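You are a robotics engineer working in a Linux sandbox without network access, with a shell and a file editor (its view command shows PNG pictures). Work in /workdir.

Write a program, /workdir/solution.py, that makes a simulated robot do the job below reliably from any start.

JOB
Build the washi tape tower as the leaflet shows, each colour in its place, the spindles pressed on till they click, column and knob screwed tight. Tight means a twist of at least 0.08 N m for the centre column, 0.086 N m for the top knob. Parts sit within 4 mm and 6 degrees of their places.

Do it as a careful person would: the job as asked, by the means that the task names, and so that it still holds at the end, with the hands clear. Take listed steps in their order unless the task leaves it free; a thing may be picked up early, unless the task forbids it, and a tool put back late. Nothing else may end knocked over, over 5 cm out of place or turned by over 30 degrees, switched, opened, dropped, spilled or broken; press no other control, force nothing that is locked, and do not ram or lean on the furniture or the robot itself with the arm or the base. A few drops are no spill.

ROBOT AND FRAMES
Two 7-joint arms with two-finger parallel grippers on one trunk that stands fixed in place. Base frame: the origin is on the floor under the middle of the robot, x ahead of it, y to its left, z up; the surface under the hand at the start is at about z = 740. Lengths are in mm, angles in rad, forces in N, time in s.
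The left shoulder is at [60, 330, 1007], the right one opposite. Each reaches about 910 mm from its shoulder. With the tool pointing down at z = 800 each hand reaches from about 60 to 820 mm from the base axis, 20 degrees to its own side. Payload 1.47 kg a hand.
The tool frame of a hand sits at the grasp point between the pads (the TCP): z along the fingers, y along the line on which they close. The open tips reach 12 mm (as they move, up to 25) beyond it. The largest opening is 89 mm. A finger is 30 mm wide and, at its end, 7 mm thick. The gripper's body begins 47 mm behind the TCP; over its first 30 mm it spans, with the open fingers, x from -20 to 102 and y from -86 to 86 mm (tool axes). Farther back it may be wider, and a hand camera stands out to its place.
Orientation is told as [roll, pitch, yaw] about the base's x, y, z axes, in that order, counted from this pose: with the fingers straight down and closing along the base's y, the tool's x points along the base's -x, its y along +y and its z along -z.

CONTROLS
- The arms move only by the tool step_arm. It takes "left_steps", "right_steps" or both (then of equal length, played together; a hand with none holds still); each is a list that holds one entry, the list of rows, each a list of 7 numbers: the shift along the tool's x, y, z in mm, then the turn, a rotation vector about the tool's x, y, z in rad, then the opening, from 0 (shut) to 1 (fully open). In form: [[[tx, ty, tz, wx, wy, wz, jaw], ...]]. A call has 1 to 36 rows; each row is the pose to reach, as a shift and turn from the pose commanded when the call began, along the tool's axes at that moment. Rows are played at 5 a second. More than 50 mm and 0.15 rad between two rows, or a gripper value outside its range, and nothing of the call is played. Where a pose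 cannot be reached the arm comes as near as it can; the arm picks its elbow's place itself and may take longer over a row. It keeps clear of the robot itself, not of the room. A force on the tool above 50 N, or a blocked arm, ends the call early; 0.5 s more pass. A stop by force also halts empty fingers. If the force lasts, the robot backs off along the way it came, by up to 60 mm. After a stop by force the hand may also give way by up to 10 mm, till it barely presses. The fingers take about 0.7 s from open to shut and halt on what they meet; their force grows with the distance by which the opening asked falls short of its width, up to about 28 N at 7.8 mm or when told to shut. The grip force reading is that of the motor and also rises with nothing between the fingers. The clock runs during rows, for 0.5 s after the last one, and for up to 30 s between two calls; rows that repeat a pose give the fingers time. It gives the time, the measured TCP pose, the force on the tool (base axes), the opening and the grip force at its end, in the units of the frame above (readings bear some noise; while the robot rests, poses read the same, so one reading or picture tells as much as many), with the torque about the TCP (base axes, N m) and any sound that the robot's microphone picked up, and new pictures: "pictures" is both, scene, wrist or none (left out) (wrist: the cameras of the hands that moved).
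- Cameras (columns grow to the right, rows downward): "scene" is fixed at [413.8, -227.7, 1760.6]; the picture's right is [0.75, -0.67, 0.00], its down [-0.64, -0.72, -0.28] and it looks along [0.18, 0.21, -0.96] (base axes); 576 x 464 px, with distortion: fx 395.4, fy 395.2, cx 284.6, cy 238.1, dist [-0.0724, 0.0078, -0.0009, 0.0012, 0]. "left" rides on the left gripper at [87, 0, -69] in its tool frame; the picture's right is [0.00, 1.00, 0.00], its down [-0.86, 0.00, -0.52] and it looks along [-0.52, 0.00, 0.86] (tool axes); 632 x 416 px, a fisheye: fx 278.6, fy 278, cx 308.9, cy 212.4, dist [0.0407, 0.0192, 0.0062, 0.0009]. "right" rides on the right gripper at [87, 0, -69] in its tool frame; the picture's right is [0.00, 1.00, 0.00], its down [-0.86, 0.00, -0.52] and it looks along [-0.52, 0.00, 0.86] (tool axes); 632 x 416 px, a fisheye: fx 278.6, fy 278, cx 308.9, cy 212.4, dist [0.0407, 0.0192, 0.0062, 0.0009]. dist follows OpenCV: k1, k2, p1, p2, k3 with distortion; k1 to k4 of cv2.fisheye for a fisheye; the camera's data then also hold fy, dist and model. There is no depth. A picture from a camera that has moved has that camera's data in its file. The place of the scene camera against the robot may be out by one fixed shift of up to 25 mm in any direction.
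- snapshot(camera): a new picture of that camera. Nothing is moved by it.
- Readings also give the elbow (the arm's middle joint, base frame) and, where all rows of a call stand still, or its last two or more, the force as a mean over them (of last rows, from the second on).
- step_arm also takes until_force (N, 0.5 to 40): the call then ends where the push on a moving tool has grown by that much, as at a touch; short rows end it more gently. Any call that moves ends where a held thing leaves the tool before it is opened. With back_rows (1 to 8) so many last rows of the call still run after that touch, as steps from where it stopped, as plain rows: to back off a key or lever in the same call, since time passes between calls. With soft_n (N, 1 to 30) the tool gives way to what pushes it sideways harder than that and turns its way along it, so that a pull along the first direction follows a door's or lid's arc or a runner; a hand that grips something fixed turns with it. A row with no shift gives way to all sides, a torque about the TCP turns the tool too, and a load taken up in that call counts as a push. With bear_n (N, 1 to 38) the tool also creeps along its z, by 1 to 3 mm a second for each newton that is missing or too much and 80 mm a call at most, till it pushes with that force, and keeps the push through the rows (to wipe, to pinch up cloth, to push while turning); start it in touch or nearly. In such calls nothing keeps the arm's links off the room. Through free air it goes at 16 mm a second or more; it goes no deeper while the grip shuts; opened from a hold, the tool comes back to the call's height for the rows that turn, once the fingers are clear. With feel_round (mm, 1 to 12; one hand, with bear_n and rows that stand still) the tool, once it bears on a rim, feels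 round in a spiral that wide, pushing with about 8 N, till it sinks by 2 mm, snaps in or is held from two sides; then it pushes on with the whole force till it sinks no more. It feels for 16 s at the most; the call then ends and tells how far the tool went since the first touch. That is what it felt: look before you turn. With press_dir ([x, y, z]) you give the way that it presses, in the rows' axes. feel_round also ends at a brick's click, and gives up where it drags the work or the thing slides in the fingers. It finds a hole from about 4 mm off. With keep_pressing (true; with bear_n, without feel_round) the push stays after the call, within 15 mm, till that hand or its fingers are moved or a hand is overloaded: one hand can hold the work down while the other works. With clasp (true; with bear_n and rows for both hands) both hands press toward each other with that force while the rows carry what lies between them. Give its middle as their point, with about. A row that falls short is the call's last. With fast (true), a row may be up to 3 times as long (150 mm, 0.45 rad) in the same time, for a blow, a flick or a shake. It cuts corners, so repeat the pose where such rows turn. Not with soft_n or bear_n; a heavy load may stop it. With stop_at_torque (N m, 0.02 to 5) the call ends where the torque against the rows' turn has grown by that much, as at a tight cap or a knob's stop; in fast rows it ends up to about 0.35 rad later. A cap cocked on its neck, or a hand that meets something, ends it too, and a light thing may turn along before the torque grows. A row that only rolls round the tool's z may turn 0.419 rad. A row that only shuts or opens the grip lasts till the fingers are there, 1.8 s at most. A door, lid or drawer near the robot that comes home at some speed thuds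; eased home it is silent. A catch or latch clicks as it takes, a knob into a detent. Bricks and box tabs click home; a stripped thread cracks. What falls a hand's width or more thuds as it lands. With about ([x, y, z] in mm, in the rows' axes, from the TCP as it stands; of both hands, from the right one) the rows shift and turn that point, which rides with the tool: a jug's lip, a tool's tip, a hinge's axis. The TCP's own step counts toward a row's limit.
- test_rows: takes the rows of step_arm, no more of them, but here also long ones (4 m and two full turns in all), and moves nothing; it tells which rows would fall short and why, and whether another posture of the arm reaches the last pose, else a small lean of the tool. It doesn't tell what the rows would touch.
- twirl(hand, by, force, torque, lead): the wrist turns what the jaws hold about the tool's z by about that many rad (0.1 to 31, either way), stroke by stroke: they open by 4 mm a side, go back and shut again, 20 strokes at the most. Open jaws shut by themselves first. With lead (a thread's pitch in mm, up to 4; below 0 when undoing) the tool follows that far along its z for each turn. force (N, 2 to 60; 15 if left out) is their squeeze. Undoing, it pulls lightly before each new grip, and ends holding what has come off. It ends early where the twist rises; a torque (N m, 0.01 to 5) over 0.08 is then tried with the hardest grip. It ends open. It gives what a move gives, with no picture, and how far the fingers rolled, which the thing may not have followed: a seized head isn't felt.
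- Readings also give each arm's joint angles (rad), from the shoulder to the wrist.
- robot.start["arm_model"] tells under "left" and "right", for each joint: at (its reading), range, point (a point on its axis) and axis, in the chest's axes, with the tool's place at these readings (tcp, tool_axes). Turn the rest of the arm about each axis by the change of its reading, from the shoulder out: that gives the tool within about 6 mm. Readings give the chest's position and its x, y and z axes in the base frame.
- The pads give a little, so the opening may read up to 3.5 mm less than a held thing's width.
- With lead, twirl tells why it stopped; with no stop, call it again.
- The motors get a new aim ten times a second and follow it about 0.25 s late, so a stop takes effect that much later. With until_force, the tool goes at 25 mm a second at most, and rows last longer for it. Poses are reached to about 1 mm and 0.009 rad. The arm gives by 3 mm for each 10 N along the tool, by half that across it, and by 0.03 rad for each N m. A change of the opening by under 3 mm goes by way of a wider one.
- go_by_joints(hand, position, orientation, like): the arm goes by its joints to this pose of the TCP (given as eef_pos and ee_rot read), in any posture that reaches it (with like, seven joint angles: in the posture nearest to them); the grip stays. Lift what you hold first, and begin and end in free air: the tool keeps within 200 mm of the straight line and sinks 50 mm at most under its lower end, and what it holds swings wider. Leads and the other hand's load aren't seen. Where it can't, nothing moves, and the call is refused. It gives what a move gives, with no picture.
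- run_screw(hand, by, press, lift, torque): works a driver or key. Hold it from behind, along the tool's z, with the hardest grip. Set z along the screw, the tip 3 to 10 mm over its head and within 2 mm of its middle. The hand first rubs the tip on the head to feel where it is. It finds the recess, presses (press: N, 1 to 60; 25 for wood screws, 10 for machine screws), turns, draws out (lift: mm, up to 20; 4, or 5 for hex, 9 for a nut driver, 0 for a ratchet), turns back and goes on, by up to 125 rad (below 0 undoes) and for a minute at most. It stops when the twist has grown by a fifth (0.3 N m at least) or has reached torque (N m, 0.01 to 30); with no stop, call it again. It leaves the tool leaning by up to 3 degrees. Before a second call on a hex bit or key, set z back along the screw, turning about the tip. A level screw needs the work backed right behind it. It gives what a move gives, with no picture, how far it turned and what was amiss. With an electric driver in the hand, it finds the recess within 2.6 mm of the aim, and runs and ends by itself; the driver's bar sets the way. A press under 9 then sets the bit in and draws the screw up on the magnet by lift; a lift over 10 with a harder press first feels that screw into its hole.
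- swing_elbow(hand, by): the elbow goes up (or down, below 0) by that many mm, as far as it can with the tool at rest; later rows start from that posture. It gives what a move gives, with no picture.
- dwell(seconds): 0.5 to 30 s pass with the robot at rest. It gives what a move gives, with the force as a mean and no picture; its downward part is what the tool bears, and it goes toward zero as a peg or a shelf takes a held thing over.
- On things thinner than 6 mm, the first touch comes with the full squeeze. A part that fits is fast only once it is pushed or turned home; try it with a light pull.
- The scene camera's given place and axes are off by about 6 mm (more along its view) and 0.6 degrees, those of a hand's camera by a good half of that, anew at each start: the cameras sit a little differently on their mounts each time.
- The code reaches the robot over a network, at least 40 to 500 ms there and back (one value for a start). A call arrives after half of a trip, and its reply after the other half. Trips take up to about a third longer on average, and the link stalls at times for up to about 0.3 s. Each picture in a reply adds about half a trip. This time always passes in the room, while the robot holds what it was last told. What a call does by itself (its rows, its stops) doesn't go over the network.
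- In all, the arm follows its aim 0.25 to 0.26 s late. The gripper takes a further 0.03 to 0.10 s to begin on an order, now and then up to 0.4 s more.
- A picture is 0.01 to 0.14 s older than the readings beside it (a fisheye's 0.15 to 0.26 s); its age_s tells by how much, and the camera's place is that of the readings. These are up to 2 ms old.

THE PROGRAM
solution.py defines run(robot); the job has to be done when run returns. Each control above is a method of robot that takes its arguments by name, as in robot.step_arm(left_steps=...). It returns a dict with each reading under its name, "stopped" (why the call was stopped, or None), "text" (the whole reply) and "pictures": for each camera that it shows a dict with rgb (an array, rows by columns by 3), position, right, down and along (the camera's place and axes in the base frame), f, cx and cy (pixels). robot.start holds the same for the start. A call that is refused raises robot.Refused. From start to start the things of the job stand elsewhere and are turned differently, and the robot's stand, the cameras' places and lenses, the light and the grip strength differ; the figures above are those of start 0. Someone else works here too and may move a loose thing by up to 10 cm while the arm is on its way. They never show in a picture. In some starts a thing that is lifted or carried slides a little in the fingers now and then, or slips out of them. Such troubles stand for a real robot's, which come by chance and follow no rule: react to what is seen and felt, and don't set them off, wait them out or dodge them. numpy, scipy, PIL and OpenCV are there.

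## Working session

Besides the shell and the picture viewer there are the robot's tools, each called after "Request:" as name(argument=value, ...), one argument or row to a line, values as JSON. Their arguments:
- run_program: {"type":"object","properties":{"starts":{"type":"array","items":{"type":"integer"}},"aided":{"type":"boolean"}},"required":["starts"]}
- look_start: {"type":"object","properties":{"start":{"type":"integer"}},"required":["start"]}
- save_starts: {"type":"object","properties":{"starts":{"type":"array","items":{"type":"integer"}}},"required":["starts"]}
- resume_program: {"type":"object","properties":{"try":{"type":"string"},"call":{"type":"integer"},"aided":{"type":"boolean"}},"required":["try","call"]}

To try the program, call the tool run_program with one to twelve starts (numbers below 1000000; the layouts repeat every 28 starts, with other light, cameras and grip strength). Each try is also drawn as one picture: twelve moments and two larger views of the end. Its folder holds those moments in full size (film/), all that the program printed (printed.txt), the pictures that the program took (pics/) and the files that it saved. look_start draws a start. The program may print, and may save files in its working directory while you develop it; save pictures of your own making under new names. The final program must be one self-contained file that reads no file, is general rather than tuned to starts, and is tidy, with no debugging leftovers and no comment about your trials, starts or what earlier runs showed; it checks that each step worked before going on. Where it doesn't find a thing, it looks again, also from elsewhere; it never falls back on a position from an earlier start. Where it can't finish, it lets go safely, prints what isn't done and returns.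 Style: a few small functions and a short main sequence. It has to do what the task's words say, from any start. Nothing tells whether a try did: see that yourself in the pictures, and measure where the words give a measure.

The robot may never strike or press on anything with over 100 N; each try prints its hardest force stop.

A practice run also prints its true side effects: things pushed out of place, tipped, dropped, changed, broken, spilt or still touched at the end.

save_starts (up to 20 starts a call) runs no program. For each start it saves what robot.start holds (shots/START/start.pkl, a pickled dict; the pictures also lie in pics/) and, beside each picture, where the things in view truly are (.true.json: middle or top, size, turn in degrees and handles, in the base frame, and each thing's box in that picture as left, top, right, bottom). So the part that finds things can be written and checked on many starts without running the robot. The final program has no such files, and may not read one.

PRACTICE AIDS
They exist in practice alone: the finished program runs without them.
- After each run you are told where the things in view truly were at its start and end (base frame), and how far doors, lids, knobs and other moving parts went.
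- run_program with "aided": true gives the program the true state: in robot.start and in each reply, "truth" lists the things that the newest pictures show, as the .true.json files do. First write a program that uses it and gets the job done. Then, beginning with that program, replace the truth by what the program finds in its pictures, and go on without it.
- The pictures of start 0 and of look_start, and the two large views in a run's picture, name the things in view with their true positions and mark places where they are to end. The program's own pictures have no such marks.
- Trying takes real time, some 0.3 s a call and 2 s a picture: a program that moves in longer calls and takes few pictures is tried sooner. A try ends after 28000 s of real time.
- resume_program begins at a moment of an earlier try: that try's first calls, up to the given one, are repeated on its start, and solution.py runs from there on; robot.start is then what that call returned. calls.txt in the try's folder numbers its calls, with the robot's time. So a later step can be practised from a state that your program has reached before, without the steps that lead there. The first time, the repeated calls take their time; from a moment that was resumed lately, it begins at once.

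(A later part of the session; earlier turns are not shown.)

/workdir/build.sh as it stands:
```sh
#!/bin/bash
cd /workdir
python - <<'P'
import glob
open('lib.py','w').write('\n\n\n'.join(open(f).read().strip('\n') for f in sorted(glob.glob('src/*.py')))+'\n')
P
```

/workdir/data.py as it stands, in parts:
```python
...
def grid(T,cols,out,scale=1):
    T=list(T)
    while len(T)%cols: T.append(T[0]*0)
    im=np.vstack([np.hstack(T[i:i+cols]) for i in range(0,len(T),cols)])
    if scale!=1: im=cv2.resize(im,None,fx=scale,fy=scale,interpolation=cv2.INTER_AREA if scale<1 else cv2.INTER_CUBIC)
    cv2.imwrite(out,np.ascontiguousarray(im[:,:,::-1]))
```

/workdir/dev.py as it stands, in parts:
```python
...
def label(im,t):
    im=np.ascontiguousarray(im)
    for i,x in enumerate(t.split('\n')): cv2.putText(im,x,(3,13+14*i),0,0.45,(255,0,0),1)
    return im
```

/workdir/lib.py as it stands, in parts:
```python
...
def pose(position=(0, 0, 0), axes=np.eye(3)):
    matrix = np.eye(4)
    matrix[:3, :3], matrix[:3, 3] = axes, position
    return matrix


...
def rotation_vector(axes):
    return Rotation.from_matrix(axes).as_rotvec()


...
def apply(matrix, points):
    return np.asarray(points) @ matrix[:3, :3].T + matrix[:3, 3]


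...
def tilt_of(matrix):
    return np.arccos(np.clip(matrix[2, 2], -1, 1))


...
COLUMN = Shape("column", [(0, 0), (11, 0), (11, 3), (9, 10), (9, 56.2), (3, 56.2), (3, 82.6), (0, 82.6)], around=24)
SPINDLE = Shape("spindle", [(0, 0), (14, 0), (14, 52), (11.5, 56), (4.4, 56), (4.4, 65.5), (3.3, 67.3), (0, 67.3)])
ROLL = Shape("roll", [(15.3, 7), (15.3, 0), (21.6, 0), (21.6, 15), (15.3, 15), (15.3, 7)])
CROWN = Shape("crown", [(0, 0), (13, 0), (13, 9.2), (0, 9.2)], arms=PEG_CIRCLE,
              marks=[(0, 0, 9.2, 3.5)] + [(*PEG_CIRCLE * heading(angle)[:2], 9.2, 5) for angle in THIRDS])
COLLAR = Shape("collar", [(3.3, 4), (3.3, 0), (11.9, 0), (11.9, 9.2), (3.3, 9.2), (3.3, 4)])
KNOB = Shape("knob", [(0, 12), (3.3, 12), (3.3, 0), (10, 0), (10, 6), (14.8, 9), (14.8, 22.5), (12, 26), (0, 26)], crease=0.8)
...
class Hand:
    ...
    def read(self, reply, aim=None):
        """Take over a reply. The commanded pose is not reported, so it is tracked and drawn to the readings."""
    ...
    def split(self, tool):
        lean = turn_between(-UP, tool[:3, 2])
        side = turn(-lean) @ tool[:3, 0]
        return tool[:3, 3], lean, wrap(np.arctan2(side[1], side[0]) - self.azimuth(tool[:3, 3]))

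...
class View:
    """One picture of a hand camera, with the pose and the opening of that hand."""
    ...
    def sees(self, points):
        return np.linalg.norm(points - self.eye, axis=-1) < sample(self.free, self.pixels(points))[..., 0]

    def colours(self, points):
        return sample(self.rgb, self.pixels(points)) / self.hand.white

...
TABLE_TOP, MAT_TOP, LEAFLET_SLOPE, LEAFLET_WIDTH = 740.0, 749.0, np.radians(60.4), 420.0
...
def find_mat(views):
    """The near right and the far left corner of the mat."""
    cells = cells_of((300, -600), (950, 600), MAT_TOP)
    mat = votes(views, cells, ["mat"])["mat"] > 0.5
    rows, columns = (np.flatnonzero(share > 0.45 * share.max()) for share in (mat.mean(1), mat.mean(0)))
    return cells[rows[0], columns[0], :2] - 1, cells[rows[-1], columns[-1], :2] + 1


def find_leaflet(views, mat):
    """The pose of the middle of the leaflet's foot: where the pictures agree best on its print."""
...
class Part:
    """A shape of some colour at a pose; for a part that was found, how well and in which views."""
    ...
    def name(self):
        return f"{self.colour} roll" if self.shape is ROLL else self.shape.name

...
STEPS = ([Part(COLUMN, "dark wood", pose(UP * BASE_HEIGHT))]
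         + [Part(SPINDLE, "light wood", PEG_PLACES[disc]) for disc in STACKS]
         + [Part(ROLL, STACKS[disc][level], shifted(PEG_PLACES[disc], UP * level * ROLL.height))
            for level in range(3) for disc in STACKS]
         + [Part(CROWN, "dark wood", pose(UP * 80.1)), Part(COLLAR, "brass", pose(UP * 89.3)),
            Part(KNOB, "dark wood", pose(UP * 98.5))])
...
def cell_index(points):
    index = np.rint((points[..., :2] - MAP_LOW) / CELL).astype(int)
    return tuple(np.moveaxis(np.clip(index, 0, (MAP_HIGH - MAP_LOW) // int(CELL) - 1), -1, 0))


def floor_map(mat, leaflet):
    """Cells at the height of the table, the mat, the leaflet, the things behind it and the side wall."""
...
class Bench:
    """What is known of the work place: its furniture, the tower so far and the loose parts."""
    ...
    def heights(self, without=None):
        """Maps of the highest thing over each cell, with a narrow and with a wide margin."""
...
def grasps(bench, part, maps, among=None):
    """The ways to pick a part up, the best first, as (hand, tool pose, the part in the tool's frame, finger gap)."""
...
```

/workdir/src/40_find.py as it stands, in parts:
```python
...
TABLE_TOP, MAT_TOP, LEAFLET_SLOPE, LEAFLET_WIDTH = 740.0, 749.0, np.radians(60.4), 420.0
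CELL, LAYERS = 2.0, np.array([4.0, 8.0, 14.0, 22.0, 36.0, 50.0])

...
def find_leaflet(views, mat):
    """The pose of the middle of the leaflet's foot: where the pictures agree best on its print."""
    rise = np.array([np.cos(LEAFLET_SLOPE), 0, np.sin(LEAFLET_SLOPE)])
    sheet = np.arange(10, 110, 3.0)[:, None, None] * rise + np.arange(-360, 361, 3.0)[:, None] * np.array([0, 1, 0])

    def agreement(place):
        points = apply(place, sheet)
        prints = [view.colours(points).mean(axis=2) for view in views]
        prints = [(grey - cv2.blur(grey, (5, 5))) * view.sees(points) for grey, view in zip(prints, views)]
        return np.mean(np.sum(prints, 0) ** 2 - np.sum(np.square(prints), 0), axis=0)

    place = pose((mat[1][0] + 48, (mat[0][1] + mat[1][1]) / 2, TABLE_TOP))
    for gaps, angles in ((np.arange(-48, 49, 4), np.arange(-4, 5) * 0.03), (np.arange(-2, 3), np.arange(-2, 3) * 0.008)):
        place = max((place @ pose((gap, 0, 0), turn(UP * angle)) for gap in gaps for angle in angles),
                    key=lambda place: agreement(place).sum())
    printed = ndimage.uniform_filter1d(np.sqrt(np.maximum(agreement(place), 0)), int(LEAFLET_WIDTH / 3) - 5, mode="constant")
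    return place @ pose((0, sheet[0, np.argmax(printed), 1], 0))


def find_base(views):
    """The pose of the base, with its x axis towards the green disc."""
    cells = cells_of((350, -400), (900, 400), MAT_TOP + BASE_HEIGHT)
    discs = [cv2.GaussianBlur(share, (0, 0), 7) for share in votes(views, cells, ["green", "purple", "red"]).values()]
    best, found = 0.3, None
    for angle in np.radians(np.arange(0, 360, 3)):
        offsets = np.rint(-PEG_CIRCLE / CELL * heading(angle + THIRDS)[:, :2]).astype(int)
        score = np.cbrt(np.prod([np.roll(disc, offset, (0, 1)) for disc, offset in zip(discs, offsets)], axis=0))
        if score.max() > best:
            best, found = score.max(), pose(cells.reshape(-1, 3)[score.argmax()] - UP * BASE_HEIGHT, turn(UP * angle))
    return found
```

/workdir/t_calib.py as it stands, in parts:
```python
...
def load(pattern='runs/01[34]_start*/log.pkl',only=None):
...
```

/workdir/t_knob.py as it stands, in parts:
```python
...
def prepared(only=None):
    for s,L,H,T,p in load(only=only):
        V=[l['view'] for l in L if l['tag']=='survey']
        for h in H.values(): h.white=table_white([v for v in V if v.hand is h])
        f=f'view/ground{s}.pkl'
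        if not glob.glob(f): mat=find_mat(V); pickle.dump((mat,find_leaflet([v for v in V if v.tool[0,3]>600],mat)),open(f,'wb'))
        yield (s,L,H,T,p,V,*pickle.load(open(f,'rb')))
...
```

View /workdir/runs/019_start1/film.png

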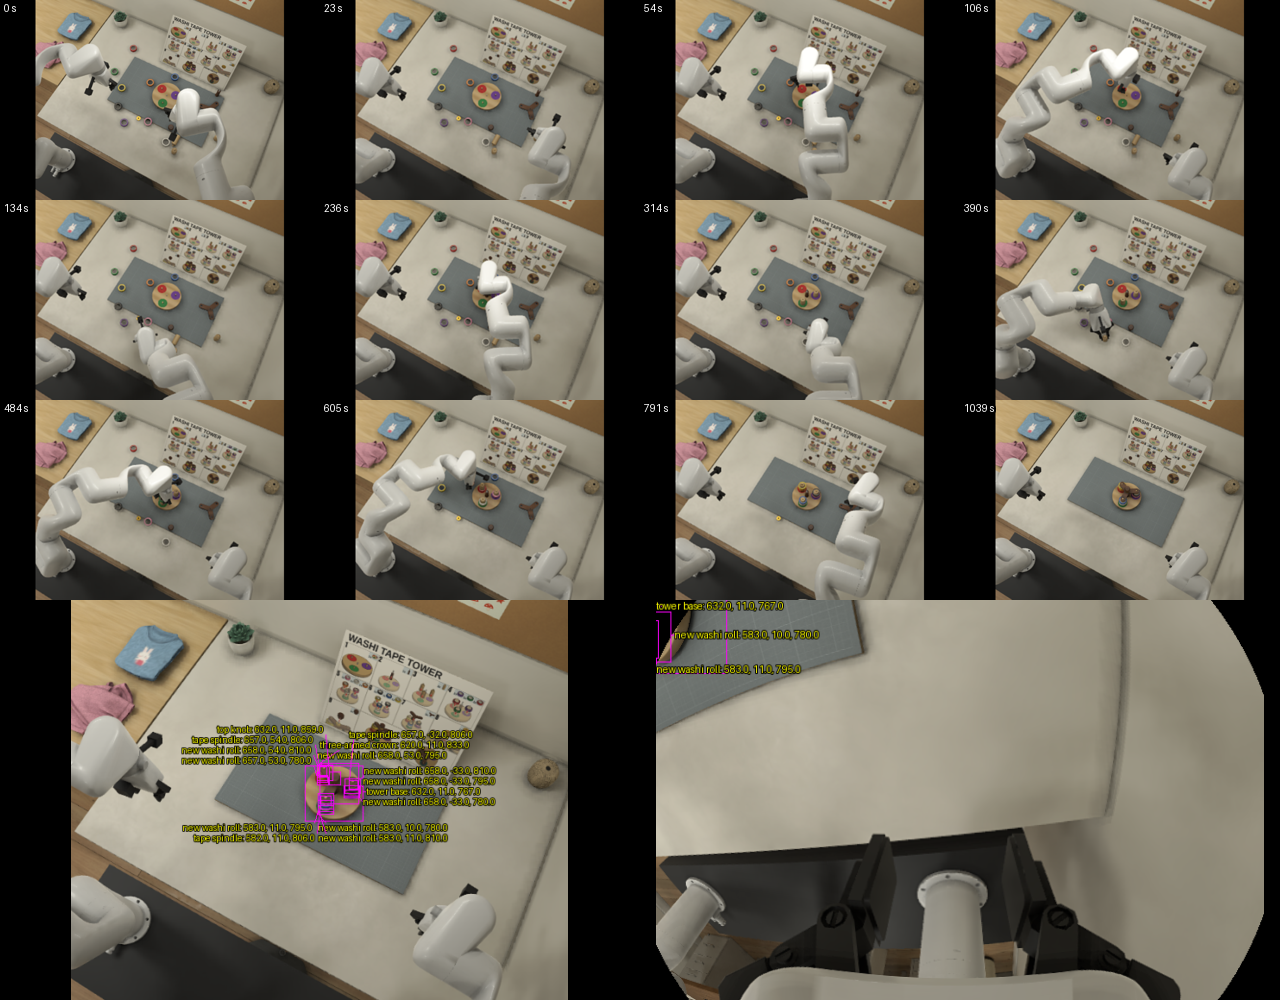

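```bash
cd /workdir && ls runs/019_start1/pics | tail -6; cat data.py dev.py | head -70; grep -v -e '^   low' -e '^  tower' -e snap -e twirl runs/019_start0/printed.txt | cut -c1-200 | sed -n '1,4p;38,60p'
```

```text
346_right.json
346_right.png
354_right.json
354_right.png
358_right.json
358_right.png
import pickle,glob,cv2,numpy as np
def logs(pattern='runs/01[3-9]_start*/log.pkl'):
    for f in sorted(glob.glob(pattern),key=lambda f:int(f.split('start')[1].split('/')[0])):
        L=pickle.load(open(f,'rb'))
        for l in L: l['pic']['rgb']=cv2.imdecode(l['pic']['rgb'],1)
        yield int(f.split('start')[1].split('/')[0]),L
def grid(T,cols,out,scale=1):
    T=list(T)
    while len(T)%cols: T.append(T[0]*0)
    im=np.vstack([np.hstack(T[i:i+cols]) for i in range(0,len(T),cols)])
    if scale!=1: im=cv2.resize(im,None,fx=scale,fy=scale,interpolation=cv2.INTER_AREA if scale<1 else cv2.INTER_CUBIC)
    cv2.imwrite(out,np.ascontiguousarray(im[:,:,::-1]))
from lib import *
import lib, pickle, glob, time
from data import logs, grid
class FakeHand:
    def __init__(s,side): s.correction=np.zeros(10); s.side=side; s.white=None
def views_of(L):
    H={s:FakeHand(s) for s in('left','right')}
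    for side,h in H.items():
        l=[l for l in L if l['side']==side][0]; p=l['pic']
        h.mount=np.linalg.inv(l['tool'])@pose(p['position'],turn(rotation_vector(np.column_stack([p[n] for n in('right','down','along')]))))
    for l in L:
        h=H[l['side']]; h.pose=l['tool']; h.width=l['width']; l['view']=View(l['pic'],h)
    return H
def truth_of(L):
    T={}
    for l in L:
        for t in l['truth']: T[(t['name'],*t['centre'])]=t
    out=[]
    for t in T.values():
        if not any(o['name']==t['name'] and np.linalg.norm(np.subtract(o['centre'],t['centre']))<6 for o in out): out.append(t)
    return out
def overlay(view,pieces,half,n=280,hiders=(),centre=None):
    P=apply(pieces[0][1],pieces[0][0].middle) if centre is None else centre; d=unit(P-view.eye); r=unit(np.cross(d,UP)); u=np.cross(d,r)
    s=np.linspace(-half,half,n)
    im=cv2.remap(view.lens['rgb'],np.float32(view.pixels(P+s[None,:,None]*r+s[:,None,None]*u)),None,cv2.INTER_CUBIC)
    im=np.clip(im*(235/max(np.percentile(im,98),120)),0,255).astype(np.uint8)
    p,_,_=view.outline(pieces,hiders); q=p-view.eye; q=q*(np.linalg.norm(P-view.eye)/(q@d))[:,None]
    for a,b in zip(q@r,q@u): cv2.circle(im,(int(round((a+half)/2/half*(n-1))),int(round((b+half)/2/half*(n-1)))),1,(0,255,255),-1)
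    return im
def label(im,t):
    im=np.ascontiguousarray(im)
    for i,x in enumerate(t.split('\n')): cv2.putText(im,x,(3,13+14*i),0,0.45,(255,0,0),1)
    return im
 calib right su0.87 [-1.5  0.5 -4.7] [632.  -38.6]
 calib left su0.82 [ 0.3 -0.2  0.5] [632.1 -38.7]
 found 16 of 16 ['knob[ 621. -428.]q0.54t0']
STEP column #26 cpu35
  load #177 v35 w43.2 su0.65/0.67 d[-0.5  0.1 -0. ] r-0.0 err[-0.8  0.  -1. ] tilt0/1
STEP blue roll #186 cpu51
 pick #187 v36 t510 blue roll l [723. 216. 757.] q0.61 d0.5 err[-0.   0.2  0.5] tilt0/0 lean0 j [-0.1  0.1  1.2  0. ]
  load #191 v37 w42.6 su0.69/0.71 d[-0.3  0.1 -0. ] r-0.1 err[-0.8  0.3 -0.8] tilt0/0
STEP yellow roll #198 cpu52
 pick #201 v38 t542 crown r [ 697. -201.  754.] q0.55 d0.5 err[-0.2 -0.9  0.6] tilt0/0 lean0 j [-0.   0.   1.1  0.2]
  load #205 v39 w26.2 su0.71/0.87 d[ 2.9  0.  -1. ] r0.3 err[0.  0.2 0.8] tilt0/1
 pick #211 v40 t566 crown r [378.  -2. 745.] q0.63 d2.5 err[0.3 0.  0.6] tilt0/0 lean0 j [0.3 0.  0.9 0. ]
  load #216 v41 w26.0 su0.82/0.86 d[2.6 0.  0. ] r-0.1 err[-0.  -0.5  0.2] tilt0/1
 pick #222 v42 t591 crown r [380.  -0. 745.] q0.59 d0.4 err[0.  0.4 0.6] tilt0/0 lean1 j [0.3 0.  0.9 0. ]
  load #227 v43 w25.9 su0.84/0.86 d[ 0.4 -0.  -0. ] r-0.1 err[-0.1 -0.   0. ] tilt0/1
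 pick #233 v44 t616 crown r [381.  -0. 745.] q0.59 d0.5 err[ 0.6 -0.3  0.6] tilt0/0 lean0 j [-0.   0.   0.9  0. ]
  load #237 v45 w25.9 su0.83/0.87 d[ 0.8  0.  -0. ] r-0.1 err[-0.4 -0.4 -0.1] tilt0/0
 pick #243 v46 t641 crown r [360.  21. 745.] q0.56 d0.6 err[-0.4  0.1  0.6] tilt0/0 lean0 j [ 0.2 -0.   0.9  1.9]
  load #247 v47 w26.0 su0.80/0.83 d[1.8 0.1 0. ] r-0.1 err[-0.3 -0.3  0.4] tilt0/0
 pick #252 v48 t664 crown r [381.   0. 745.] q0.60 d0.9 err[-0.4  0.2  0.6] tilt0/0 lean0 j [ 0.1 -0.   0.9  1.2]
  load #257 v49 w26.2 su0.82/0.84 d[ 1.3  0.1 -0. ] r-0.1 err[-0.3 -0.5  0.6] tilt0/0
 pick #262 v50 t688 crown r [360.   1. 745.] q0.60 d0.8 err[-0.1  0.1  0.6] tilt0/0 lean0 j [0.  0.  0.9 0.5]
  load #266 v51 w25.9 su0.83/0.86 d[ 0.6  0.  -0. ] r-0.1 err[ 0.4  0.2 -0.3] tilt0/0
 pick #271 v52 t711 crown r [360.   0. 745.] q0.58 d0.7 err[ 0.3 -0.4  0.6] tilt0/0 lean0 j [0.1 0.  0.9 0. ]
  load #276 v53 w26.0 su0.16/0.83 d[ 3.8  0.2 -0.4] r-0.3 err[0.5 0.  0.9] tilt0/0
 pick #282 v54 t738 crown r [380.  -1. 745.] q0.59 d1.3 err[-0.5  0.3  0.6] tilt0/0 lean0 j [ 0.2  0.   0.9 -0.9]
  load #286 v55 w26.0 su0.84/0.87 d[ 1.3  0.2 -0. ] r-0.1 err[ 0.4 -0.3  0.3] tilt0/1
```

```bash
cd /workdir && for s in 3 9; do echo == $s; grep -v -e '^   low' -e '^  tower' -e snap -e twirl -e '^STEP' runs/019_start$s/printed.txt | cut -c1-170; done
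```

```text
== 3
 calib right su0.85 [-1.2 -2.6  1.9] [631.9  11. ]
 calib left su0.84 [ 4.9 -3.3  0.2] [632.1  11. ]
 found 15 of 16 ['knob[ 622. -383.]q0.55t0']
column: the left hand did not get across
 found 15 of 16 ['knob[ 622. -383.]q0.50t0']
column: the column is not to be seen
 found 16 of 16 ['knob[ 623. -384.]q0.47t16']
 pick #54 v30 t232 column r [ 601. -200.  790.] q0.46 d0.4 err[-0.3 -0.2  0.3] tilt0/0 lean0 j [-0.1  0.   0.9 -0. ]
column: the right hand did not get across
  load #60 v31 w17.2 su0.70/0.73 d[0.1 0.  0. ] r-0.0 err[-1.3 -0.6  0.1] tilt0/1
column: the column met something on its way down
  load #64 v32 w17.2 su0.77/0.78 d[0.1 0.  0. ] r-0.1 err[ 0.4 -0.4 -0.7] tilt0/1
 pick #69 v33 t267 column r [381.  22. 781.] q0.64 d2.4 err[-0.4  0.3  0.3] tilt0/0 lean0 j [ 0.2 -0.1  0.8 -0.2]
  load #73 v34 w17.1 su0.76/0.75 d[-0.4  0.  -0. ] r0.0 err[-0.4  0.2 -0.4] tilt0/0
 pick #85 v35 t378 spindle r [478. -37. 783.] q0.61 d0.4 err[-0.2 -0.2  0.6] tilt0/0 lean0 j [ 0.2 -0.1  0.9  0.1]
  load #90 v36 w27.8 su0.81/0.83 d[-0.6  0.  -0. ] r-0.0 err[-0.8  0.6 -0.5] tilt0/1
 pick #102 v37 t419 spindle r [422. -90. 774.] q0.67 d1.1 err[-0.  -0.1 -0.4] tilt0/0 lean0 j [ 0.1  0.   0.9 -1.5]
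  load #106 v38 w27.9 su0.75/0.86 d[-0.2  0.1  0. ] r-0.1 err[ 0.4 -0.6  0.2] tilt0/0
 pick #124 v39 t467 spindle r [ 521. -349.  774.] q0.66 d0.6 err[-0.6  0.  -0.4] tilt0/0 lean11 j [-0.3  0.1  1.2  0. ]
  load #130 v40 w27.9 su0.83/0.85 d[-0.8  0.1 -0. ] r-0.0 err[-0.3  0.8 -0.1] tilt0/1
 pick #141 v41 t509 purple roll r [ 570. -122.  756.] q0.66 d0.2 err[-0.1  0.   0.5] tilt0/0 lean0 j [-0.  0.  1. -0.]
  load #146 v42 w42.8 su0.67/0.70 d[-0.6  0.  -0. ] r-0.1 err[-1.4 -0.3 -0.1] tilt0/0
 pick #160 v43 t555 green roll l [706. 319. 753.] q0.65 d0.2 err[ 0.1 -0.2 -0.2] tilt17/16 lean19 j [0.  0.3 1.2 1.3]
  load #164 v44 w42.7 su0.36/0.51 d[-2.2  0.1  0.9] r-3.1 err[-1.1 -0.9 -0.8] tilt3/0
 pick #174 v45 t593 red roll l [344. 115. 746.] q0.69 d0.9 err[-0.2  0.4 -0.8] tilt0/0 lean3 j [ 0.1  0.1  0.8 -0.4]
  load #179 v46 w43.2 su0.64/0.73 d[-1.3  0.1 -0.1] r-0.0 err[ 0.3  2.2 -1.8] tilt0/0
 pick #188 v47 t631 pink roll l [715. 176. 756.] q0.62 d0.4 err[ 0.3 -0.   0.5] tilt0/0 lean0 j [-0.1  0.   1.3 -0.1]
  load #192 v48 w43.1 su0.65/0.68 d[-0.9  0.1 -0. ] r0.0 err[ 0.   0.3 -0.2] tilt0/1
 pick #199 v49 t662 white roll l [526. 210. 756.] q0.61 d0.2 err[ 0.  -0.1  0.5] tilt0/0 lean0 j [-0.1  0.   0.9 -0. ]
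  load #203 v50 w43.4 su0.55/0.66 d[-1.4  0.1 -0.3] r-1.9 err[-1.1  0.4 -0.2] tilt2/1
 pick #212 v51 t696 orange roll l [594. 135. 757.] q0.55 d0.4 err[-0.3 -0.   0.5] tilt0/0 lean0 j [-0.   0.   1.  -0.9]
  load #216 v52 w43.3 su0.71/0.76 d[-0.7  0.2 -0. ] r-0.0 err[-0.6  0.6 -0.5] tilt0/0
 pick #227 v53 t730 black roll l [491. 300. 757.] q0.48 d0.4 err[-0.1 -0.1  0.5] tilt0/0 lean0 j [-0.2 -0.   0.9 -0.1]
  load #231 v54 w42.9 su0.58/0.62 d[-1.   0.1 -0. ] r-0.0 err[-0.7  0.8 -0.8] tilt0/1
blue roll: the left hand did not get across
 pick #239 v55 t764 blue roll l [609. 370. 747.] q0.65 d0.1 err[ 0.4 -0.3  0.5] tilt0/0 lean0 j [-0.2  0.1  1.  -0.1]
  load #243 v56 w43.3 su0.60/0.71 d[-1.7  0.1  0.9] r-1.4 err[-1.3  1.  -0.5] tilt2/0
 pick #253 v57 t797 yellow roll l [505.  93. 756.] q0.60 d0.3 err[0.  0.  0.5] tilt0/0 lean0 j [ 0.1 -0.   0.9 -0.1]
  load #258 v58 w42.3 su0.53/0.56 d[-0.7  0.  -0. ] r-0.0 err[-0.8 -0.4  0. ] tilt0/1
 pick #269 v59 t836 crown r [ 732. -250.  754.] q0.62 d0.6 err[ 0.2 -0.1  0.7] tilt0/0 lean0 j [ 0.1 -0.1  1.2 -1. ]
  load #273 v60 w25.8 su0.81/0.86 d[ 0.6  0.1 -0. ] r-0.1 err[ 0.7 -0.2 -0.3] tilt0/0
 pick #289 v61 t876 collar r [ 669. -114.  754.] q0.57 d0.4 err[ 0.2 -0.   0.6] tilt0/0 lean0 j [-0.   0.   1.2 -0.7]
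  load #293 v62 w23.5 su0.85/0.86 d[-0.4  0.1 -0. ] r-0.0 err[ 0.1 -0.6 -0.2] tilt0/0
 pick #308 v63 t915 knob r [ 623. -383.  752.] q0.42 d0.4  lean16 j [-0.3  0.1  0.6 -0. ]
  load #312 v64 w29.3 su0.52/0.68 d[-0.5  0.2 -0.1] r-16.4 
knob: the knob has shifted in the fingers
  load #314 v65 w29.3 su0.68/0.68 d[-0.1  0.  -0. ] r-0.0 
 pick #319 v66 t948 knob r [400.   2. 753.] q0.50 d2.3  lean0 j [ 0.1 -0.   0.9  0.1]
  load #323 v67 w29.8 su0.63/0.73 d[0.  0.1 0. ] r-0.0 
The tower is built.
== 9
 calib right su0.86 [1.8 1.7 4.8] [681.9  11.3]
 calib left su0.85 [ 2.8  1.2 -6.2] [682.   11.2]
 found 16 of 16 ['knob[ 665. -335.]q0.54t179']
 pick #30 v14 t112 column r [ 674. -231.  790.] q0.50 d0.3 err[-0.1  0.1  0.3] tilt0/0 lean0 j [-0.2  0.1  1.1 -0.1]
  load #34 v15 w17.9 su0.83/0.87 d[-0.5  0.  -0. ] r0.0 err[ 0.2 -0.2 -0.4] tilt0/0
 pick #41 v16 t140 column l [360.  61. 781.] q0.64 d0.7 err[-0.5 -0.5  0.3] tilt0/0 lean0 j [0.1 0.  0.8 0.1]
  load #45 v17 w17.6 su0.83/0.83 d[-0.3  0.2 -0. ] r0.0 err[-0.7 -0.   0.1] tilt0/0
 pick #59 v18 t249 spindle r [ 744. -103.  783.] q0.80 d0.1 err[-0.   0.3  0.7] tilt0/0 lean11 j [-0.   0.   1.  -0.1]
  load #64 v19 w27.0 su0.65/0.70 d[-0.8  0.1 -0. ] r0.1 err[-0.2  0.6  0.1] tilt0/0
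 pick #89 v20 t297 spindle r [ 437. -133.  774.] q0.68 d0.1 err[-0.4  0.1 -0.3] tilt0/0 lean0 j [ 0.   0.   0.9 -0. ]
  load #93 v21 w27.1 su0.66/0.75 d[-0.3 -0.  -0. ] r-0.1 err[-0.4  0.2  0.1] tilt0/1
 pick #103 v22 t326 spindle r [ 520. -242.  783.] q0.64 d0.3 err[-0.2  0.   0.6] tilt0/0 lean11 j [-0.   0.   0.6 -0.1]
  load #107 v23 w27.6 su0.62/0.63 d[-0.5  0.1 -0. ] r0.0 err[ 0.2 -0.2  0.4] tilt0/0
purple roll: the right hand did not get across
 pick #120 v24 t362 purple roll l [638. 179. 757.] q0.69 d0.4 err[-0.3  0.2  0.5] tilt0/0 lean11 j [-0.  -0.   0.8  0.2]
  load #124 v25 w42.7 su0.65/0.65 d[-0.5 -0.  -0. ] r-0.0 err[-0.7  0.4  0. ] tilt0/0
 pick #134 v26 t392 green roll l [597. 371. 748.] q0.73 d0.3 err[0.  0.4 0.5] tilt0/0 lean0 j [-0.1  0.   1.   0. ]
  load #138 v27 w42.2 su0.69/0.72 d[-0.3  0.  -0. ] r-0.1 err[-0.5  0.1  0.1] tilt0/0
 pick #148 v28 t424 red roll l [739. 364. 747.] q0.74 d0.7 err[-0.3  0.3  0.5] tilt0/0 lean0 j [-0.1  0.   1.3 -0. ]
  load #153 v29 w43.5 su0.64/0.65 d[-0.5  0.  -0. ] r-0.0 err[-0.3  0.2  0.3] tilt0/0
 pick #165 v30 t465 pink roll r [500.  76. 754.] q0.62 d0.5 err[0.1 0.2 0.9] tilt17/16 lean18 j [ 0.5 -0.6  0.8  1.2]
  load #171 v31 w43.4 su0.63/0.64 d[-0.2  0.  -0. ] r0.0 err[ 0.3  0.7 -0. ] tilt0/3
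 pick #184 v32 t507 white roll l [484. 204. 748.] q0.71 d0.8 err[-0.7 -0.1  0.5] tilt0/0 lean0 j [-0.  -0.   0.9  0.4]
  load #188 v33 w42.7 su0.71/0.75 d[0.5 0.  0. ] r-0.1 err[-0.3  0.3  0.2] tilt0/1
orange roll: the left hand did not get across
 pick #196 v34 t535 orange roll l [887. 322. 747.] q0.78 d0.5 err[-0.3  0.2  0.5] tilt0/0 lean34 j [ 0.  -0.   0.6  0.1]
  load #201 v35 w43.8 su0.69/0.73 d[ 0.1  0.1 -0. ] r-0.0 err[-0.5  0.2 -0.4] tilt0/0
 pick #210 v36 t566 black roll l [707. 194. 756.] q0.63 d0.6 err[-0.4  0.3  0.5] tilt0/0 lean12 j [-0.   0.1  0.9 -0.1]
black roll: the left hand did not get across
  load #216 v37 w43.0 su0.73/0.74 d[-0.7 -0.  -0. ] r-0.1 err[-0.6  0.3 -0.3] tilt0/0
 pick #226 v38 t596 blue roll l [567. 260. 757.] q0.71 d0.4 err[0.  0.2 0.5] tilt0/0 lean0 j [-0.1  0.   0.9  0.1]
  load #230 v39 w43.4 su0.65/0.74 d[-0.7  0.1 -0. ] r-0.1 err[-0.4 -0.2 -0.1] tilt0/1
 pick #238 v40 t623 yellow roll l [471. -15. 748.] q0.79 d0.2 err[-0.3 -0.2  0.5] tilt0/0 lean0 j [ 0.1 -0.   1.   0.5]
  load #242 v41 w43.6 su0.66/0.67 d[-0.4  0.1 -0. ] r-0.0 err[ 0.1 -0.3  0.4] tilt0/0
 pick #253 v42 t656 crown r [ 767. -214.  754.] q0.55 d0.4 err[0.4 0.7 0.7] tilt0/0 lean0 j [ 0.1 -0.1  1.4 -0.7]
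 found 2 of 2 ['knob[ 665. -336.]q0.59t178', 'crown[ 769. -210.]q0.45t0']
crown: the fingers did not get hold of the crown
 pick #264 v46 t684 crown r [ 769. -210.  754.] q0.58 d0.1 err[-0.3 -0.4  0.6] tilt0/0 lean0 j [-0.   0.   1.4 -0.7]
  load #269 v47 w26.0 su0.91/0.92 d[ 0.1  0.  -0. ] r0.0 err[-0.6 -0.2  0.1] tilt0/0
 pick #285 v48 t720 collar r [ 632. -368.  745.] q0.77 d0.1 err[-0.3  0.2  0.6] tilt0/0 lean0 j [-0.2  0.1  1.  -0.4]
  load #289 v49 w23.6 su0.83/0.87 d[-0.1  0.  -0. ] r-0.0 err[0.  0.3 0.8] tilt0/1
 pick #299 v50 t750 knob r [ 665. -336.  753.] q0.00 d0.1  lean46 j [-0.4 -0.5  1.4  2. ]
 found 1 of 1 ['knob[ 580. -316.]q0.59t179']
knob: the knob is not where it was
 pick #309 v54 t774 knob r [ 580. -316.  752.] q0.48 d0.4  lean46 j [-0.1 -0.8  1.3  2.2]
  load #313 v55 w29.1 su0.84/0.87 d[ 0.   0.1 -0. ] r-0.0 
 pick #320 v56 t808 knob r [362.  -1. 753.] q0.48 d2.4  lean47 j [ 0.6 -1.   1.2 -0.4]
  load #326 v57 w30.1 su0.87/0.96 d[-0.8  0.  -0. ] r0.1 
 pick #335 v58 t845 knob l [400.  -0. 753.] q0.47 d0.5  lean0 j [ 0.1 -0.   0.9 -0.4]
  load #339 v59 w29.9 su0.66/0.73 d[0.4 0.  0. ] r-0.1 
The tower is built.
```

```bash
cd /workdir && grep -n -B4 -A2 -e 'get across' -e 'met something' runs/019_start3/printed.txt runs/019_start9/printed.txt | cut -c1-260 | grep -v -e ' load ' -e tower -e ' pick '; sed -n '24,32p' runs/019_start3/calls.txt | cut -c1-400
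```

```text
runs/019_start3/printed.txt-1- calib right su0.85 [-1.2 -2.6  1.9] [631.9  11. ]
runs/019_start3/printed.txt-2- calib left su0.84 [ 4.9 -3.3  0.2] [632.1  11. ]
runs/019_start3/printed.txt-3- found 15 of 16 ['knob[ 622. -383.]q0.55t0']
runs/019_start3/printed.txt-4-STEP column #28 cpu33
runs/019_start3/printed.txt:5:column: the left hand did not get across
runs/019_start3/printed.txt-6- found 15 of 16 ['knob[ 622. -383.]q0.50t0']
runs/019_start3/printed.txt-7-column: the column is not to be seen
runs/019_start3/printed.txt-8- found 16 of 16 ['knob[ 623. -384.]q0.47t16']
runs/019_start3/printed.txt:10:column: the right hand did not get across
runs/019_start3/printed.txt:13:column: the column met something on its way down
runs/019_start3/printed.txt-15-   low #66 [251.  -11.4 -33.2] stop F[0.7, 0.1, 0.1]
--
runs/019_start3/printed.txt-87-   low #234 [-0.3 -1.4 17.4]  F[-0.8, 0.4, -0.2]
runs/019_start3/printed.txt-88-   low #235 [ 0.3 -1.8 -1. ]  F[-1.0, -1.3, 0.5]
runs/019_start3/printed.txt-89-STEP blue roll #237 cpu100
runs/019_start3/printed.txt:90:blue roll: the left hand did not get across
--
runs/019_start9/printed.txt-37-   low #113 [0.2 0.  4. ]  F[1.1, -0.1, -0.9]
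runs/019_start9/printed.txt-38-   #114 step_arm ['heard: snap']
runs/019_start9/printed.txt-39-   low #114 [ 0.   0.2 -0.5]  F[-3.2, -2.8, 6.2]
runs/019_start9/printed.txt-40-STEP purple roll #116 cpu40
runs/019_start9/printed.txt:41:purple roll: the right hand did not get across
--
runs/019_start9/printed.txt-69-   low #191 [ 0.8 -0.7 32.4]  F[-0.2, -0.3, 0.4]
runs/019_start9/printed.txt-70-   low #192 [-0.3  0.1 -0.5]  F[-0.5, 0.9, 1.7]
runs/019_start9/printed.txt-71-STEP orange roll #194 cpu49
runs/019_start9/printed.txt:72:orange roll: the left hand did not get across
--
runs/019_start9/printed.txt-76-   low #204 [ 0.5 -1.2 32.3]  F[0.0, 0.2, 0.1]
runs/019_start9/printed.txt-77-   low #205 [-0.4 -0.7 -0.4]  F[0.6, 0.4, 2.4]
runs/019_start9/printed.txt-78-STEP black roll #207 cpu49
runs/019_start9/printed.txt:80:black roll: the left hand did not get across
24 71.3 s step_arm
25 74.7 s go_by_joints
26 76.6 s step_arm
27 80.1 s go_by_joints
28 82.0 s step_arm
29 113.4 s step_arm
30 116.7 s go_by_joints
31 120.2 s step_arm
32 122.3 s step_arm
```

```bash
cd /workdir && python - <<'P'
import cv2,numpy as np,glob
T=[]
for s in (1,3,9):
    f=sorted(glob.glob(f'runs/019_start{s}/pics/*.png'))[-1]
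    T.append(cv2.imread(f)[:330,120:500])
cv2.imwrite('view/t1.png',cv2.resize(np.hstack(T),None,fx=1.3,fy=1.3,interpolation=cv2.INTER_CUBIC))
P
```

```text
(no output)
```

View /workdir/view/t1.png

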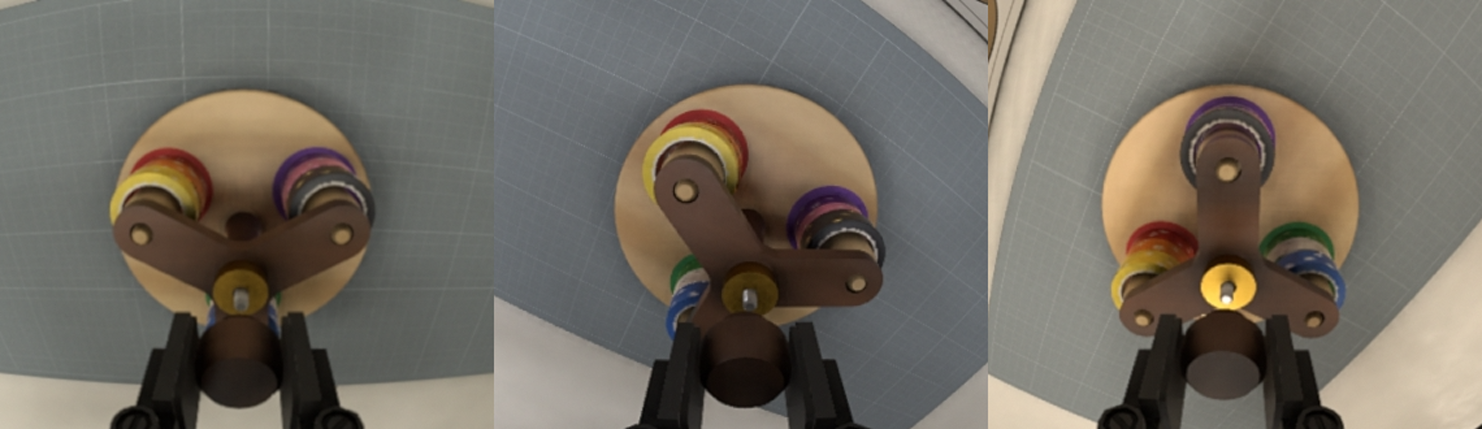

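```bash
cd /workdir
cat > replay.py <<'P'
from dev import *
import types
np.set_printoptions(suppress=True,linewidth=200,precision=2)
SH={s.name:s for s in (COLUMN,SPINDLE,ROLL,CROWN,COLLAR,KNOB)}
class Run:
    def __init__(s,name):
        s.name=name; s.L=pickle.load(open(f'runs/{name}/log.pkl','rb'))
        st=pickle.load(open(f"shots/{int(name.split('start')[1])%28}/start.pkl",'rb'))
        s.bench=b=Bench(types.SimpleNamespace(start=st)); s.H={h.side:h for h in b.hands}
        for h in b.hands:
            l=[l for l in s.L if l['side']==h.side and l['white'] is not None]
            if l: h.mount,h.white=l[-1]['mount'],l[-1]['white']
        s.V={}
    def view(s,i):
        if i not in s.V:
            l=s.L[i]; h=s.H[l['side']]; h.pose,h.width=l['tool'],l['width']; p=dict(l['pic']); p['rgb']=cv2.imdecode(p['rgb'],1)
            s.V[i]=View(p,h); s.V[i].truth=l['truth']
        return s.V[i]
    def at(s,i):
        b,l=s.bench,s.L[i]
        if b.mat is None:
            if s.L[-1].get('furniture'): b.mat,s.leaflet=s.L[-1]['furniture']
            else:
                V=[s.view(k) for k in range(8)]; b.mat=find_mat(V); s.leaflet=find_leaflet([v for v in V if v.tool[0,3]>600],b.mat)
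            b.floor=floor_map(b.mat,s.leaflet)
        b.base=l['base']; b.built=STEPS[:l['built']]; b.loose=[Part(SH[n],c,p) for n,c,p in l['loose']]
        h=b.active=s.H[l['side']]; h.pose=h.aim=l['tool']; h.width=l['width']
        h.load=l['load'] and Part(SH[l['load'][0]],*l['load'][1:])
        return b
P
python - <<'P'
from replay import *
r=Run('019_start0'); b=r.at(38); print(b.mat,r.leaflet[:3,3],np.degrees(rotation_vector(r.leaflet[:3,:3])))
p=[p for p in b.loose if p.colour=='yellow'][0]; print(p.middle,np.degrees(tilt_of(p.place)),apply(np.linalg.inv(r.leaflet),p.middle))
maps=b.heights(p); G=grasps(b,p,maps); print(len(G))
for h,t,l,g in G[:10]: print(h.side,t[:3,3],np.degrees(h.split(t)[1]),h.split(t)[2],l.place[:3,3],g)
print(maps[0][cell_index(p.middle+np.array([[0,y,0] for y in range(-40,41,8)]))])
grid([r.view(1).lens['rgb'],r.view(2).lens['rgb']],2,'view/t1.png')
P
```

```text
(array([ 461., -335.]), array([783., 257.])) [819.18 -45.   740.  ] [0.   0.   1.72]
[852.19 208.9  747.49] 2.699869328381916e-06 [ 40.61 252.79   7.49]
0
[812.51 812.94 813.36 740.   740.   740.   740.   740.   740.   740.   740.  ]
```

View /workdir/view/t1.png

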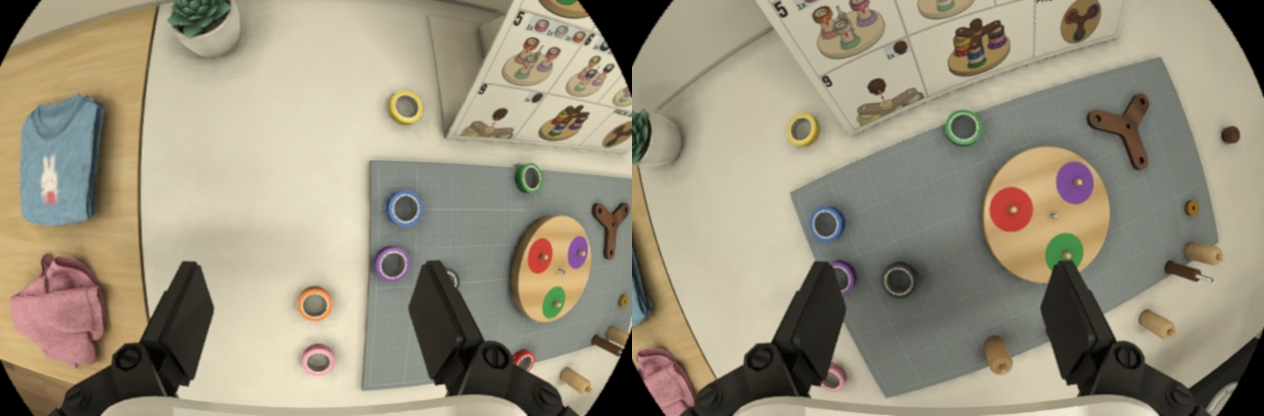

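```bash
cd /workdir && cat t_plan.py | head -40; ls runs | grep -v 019 | tr '\n' ' '
```

```text
from t_knob import *
class R:
    start=pickle.load(open('shots/0/start.pkl','rb'))
import os
for s,L,H,T,p,V,mat,lf in prepared(only=[int(a) for a in sys.argv[1:]]):
    b=Bench(R); b.base=p; b.mat=mat; b.floor=floor_map(mat,lf); b.active=b.hands[0]
    f=f'view/loose{s}.pkl'
    if not os.path.exists(f):
        b.search_table(V); pickle.dump([(c.shape.name,c.colour,c.place,c.quality) for c in b.loose],open(f,'wb'))
    b.loose=[Part(getattr(lib,n.upper()),c,pl,q) for n,c,pl,q in pickle.load(open(f,'rb'))]
    print('start',s,len(b.loose),'minq %.2f'%min(c.quality for c in b.loose),'maxerr',np.round(sorted(truth_err(s,T,c)[0] for c in b.loose)[-2:],1))
    b.search_table=lambda:None
    for step in STEPS:
        for k in range(6):
            t=time.time()
            try: part,(h,tool,load,gap)=choose_part(b,step)
            except Setback as e: print('  FAIL',e); break
            b.loose.remove(part); b.active=h; h.pose=tool; h.load=load
            goal,seat=plan_placing(b,h,step); hold=np.linalg.inv(load.place); t2=goal@hold
            lam=np.degrees(np.arccos(np.clip(-hold[2,2],-1,1))); bl=bearing_length(part.shape,hold)
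            if lam>1 or not seat or gap<10 or time.time()-t>3 or (part.shape is ROLL and bl<11):
                print(f'  {part.name:12s} {part.middle.round()} t{np.degrees(tilt_of(part.place)):.0f} {h.side[0]} lam{lam:.0f} bear{bl} gap{gap} tooltilt{np.degrees(np.linalg.norm(h.split(tool)[1])):.0f} spin{h.split(tool)[2]:.1f}>{h.split(t2)[2]:.1f} slack{h.slack(tool):.0f}>{h.slack(t2):.0f}', 'SEAT' if seat else f'spot {goal[:3,3].round()} t{np.degrees(tilt_of(goal)):.0f}',f'{time.time()-t:.1f}s')
            if seat: b.built.append(seat); break
            b.loose.append(Part(*load.kind,goal))
        else: print('  LOOP',step.name)
        if step not in b.built: b.built.append(step); b.loose.remove([q for q in b.loose if q.kind==step.kind][0])
003_start0 004_start0 005_start0 006_start0 007_start0 008_start0 009_start0 010_start0 011_start0 012_start0 013_start21 013_start4 014_start1 014_start10 014_start12 014_start19 014_start2 014_start23 014_start24 014_start4 014_start5 014_start6 014_start8 014_start9 015_start1 016_start1 017_start0 018_start0 
```

```bash
cd /workdir && sed -n 1,30p t_knob.py; cat > t_leaf.py <<'P'
from t_knob import *
rise = np.array([np.cos(LEAFLET_SLOPE), 0, np.sin(LEAFLET_SLOPE)])
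sheet = np.arange(70, -6, -1.0)[:, None, None] * rise + np.arange(260, -261, -1.0)[:, None] * np.array([0, 1, 0])
T=[]
for s,L,H,Tr,p,V,mat,lf in prepared():
    P=apply(lf,sheet); W=[v for v in V if v.tool[0,3]>600]
    im=sum(v.colours(P)*v.sees(P)[...,None] for v in W)/np.maximum(sum(v.sees(P) for v in W),1)[...,None]
    im=np.uint8(np.clip(im*235,0,255)); im[::4,50]=im[::4,470]=(255,0,0); im[70,::4]=(255,0,0)
    T.append(label(im,str(s)))
grid(T,2,'view/t1.png',1.3)
P
python t_leaf.py
```

```text
from t_find import *
def ground_of(mat,lf,p,low,high):
    G=cells_of(low,high,740); G[np.all((G[...,:2]>mat[0])&(G[...,:2]<mat[1]),-1),2]=749
    q=apply(np.linalg.inv(lf),G); G[((q[...,0]>8)&(abs(q[...,1])<210))|(np.linalg.norm((G-p[:3,3])[...,:2],axis=-1)<90),2]=np.nan
    return G
def prepared(only=None):
    for s,L,H,T,p in load(only=only):
        V=[l['view'] for l in L if l['tag']=='survey']
        for h in H.values(): h.white=table_white([v for v in V if v.hand is h])
        f=f'view/ground{s}.pkl'
        if not glob.glob(f): mat=find_mat(V); pickle.dump((mat,find_leaflet([v for v in V if v.tool[0,3]>600],mat)),open(f,'wb'))
        yield (s,L,H,T,p,V,*pickle.load(open(f,'rb')))
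if __name__=='__main__':
  I=[]
  for s,L,H,T,p,V,mat,lf in prepared(only=list(KN)):
    P=np.array([*KN[s],758.]); G=ground_of(mat,lf,p,P[:2]-70,P[:2]+70); C=best_views([l['view'] for l in L],P,2)
    for VV in(V,C[:1],C):
        k=max(find_parts(VV,[(KNOB,'dark wood')],G),key=lambda k:k.quality)
        print(s,len(VV),k.middle.round(1),k.place[:3,2].round(2),round(k.quality,2),np.round(k.dbg[:2]),k.dbg[2])
    I+=[label(overlay(v,[(KNOB,k.place)],24),f'{s} t{np.degrees(tilt_of(k.place)):.0f} q{k.quality:.2f} z{k.middle[2]:.1f}') for v in C]
  grid(I,6,'view/a.png')
```

View /workdir/view/t1.png

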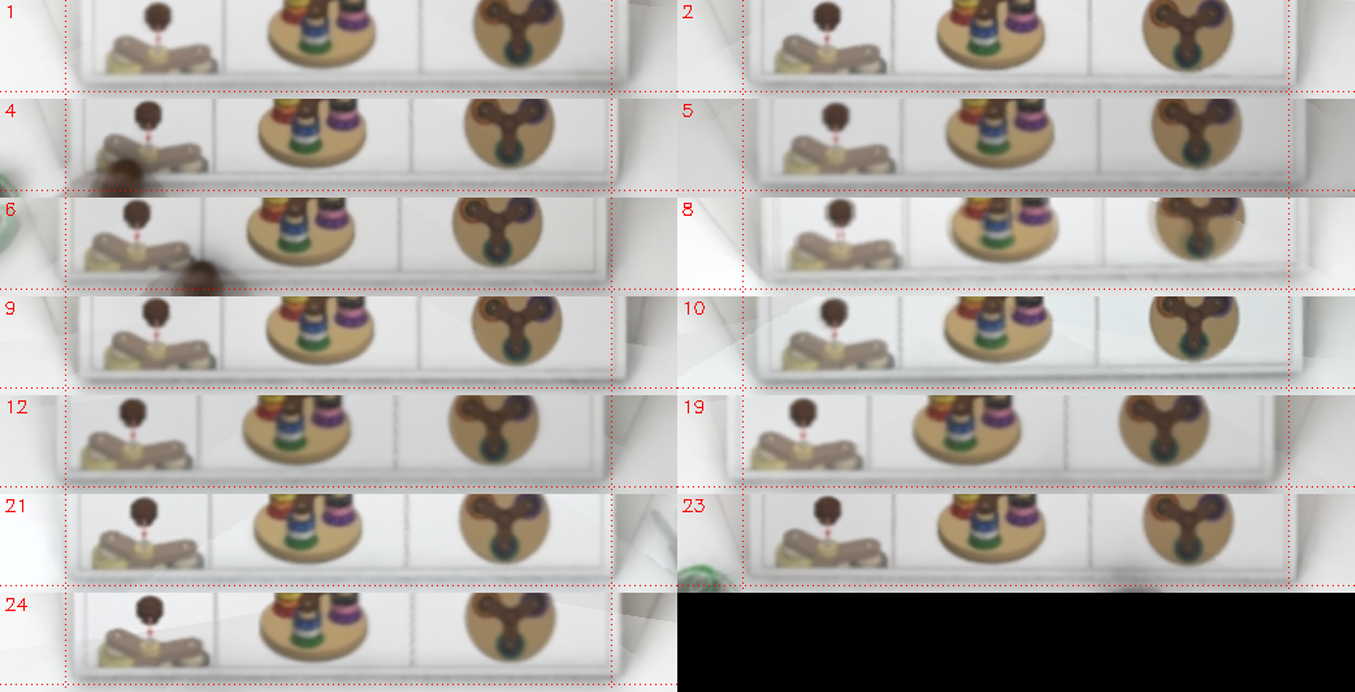

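```bash
cd /workdir && python - <<'P'
import re
f='src/40_find.py'; s=open(f).read()
old=s[s.index('    printed = ndimage.uniform_filter1d'):s.index('def find_base')]
new='''    points, across = apply(place, sheet[2:18]), sheet[0, :, 1]
    seen = sum(view.sees(points) for view in views)
    paper = sum(view.colours(points).min(axis=2) * view.sees(points) for view in views).sum(0) / (seen.sum(0) + 1e-6)
    pictures = sum(abs(across - middle) < width / 2 for middle, width in LEAFLET_PICTURES)
    pattern = (pictures - 0.57) * (abs(across) < LEAFLET_WIDTH / 2)
    return place @ pose((0, across[np.argmin(np.correlate(paper, pattern, "same") + 99 * (abs(across) > 150))], 0))


'''
s=s.replace(old,new)
s=s.replace('CELL, LAYERS =','LEAFLET_PICTURES = ((149, 85), (25, 83), (-125, 69))  # middle and width of those in its lowest row\nCELL, LAYERS =')
open(f,'w').write(s)
P
./build.sh; rm view/ground*.pkl; python t_leaf.py
```

```text
(no output)
```

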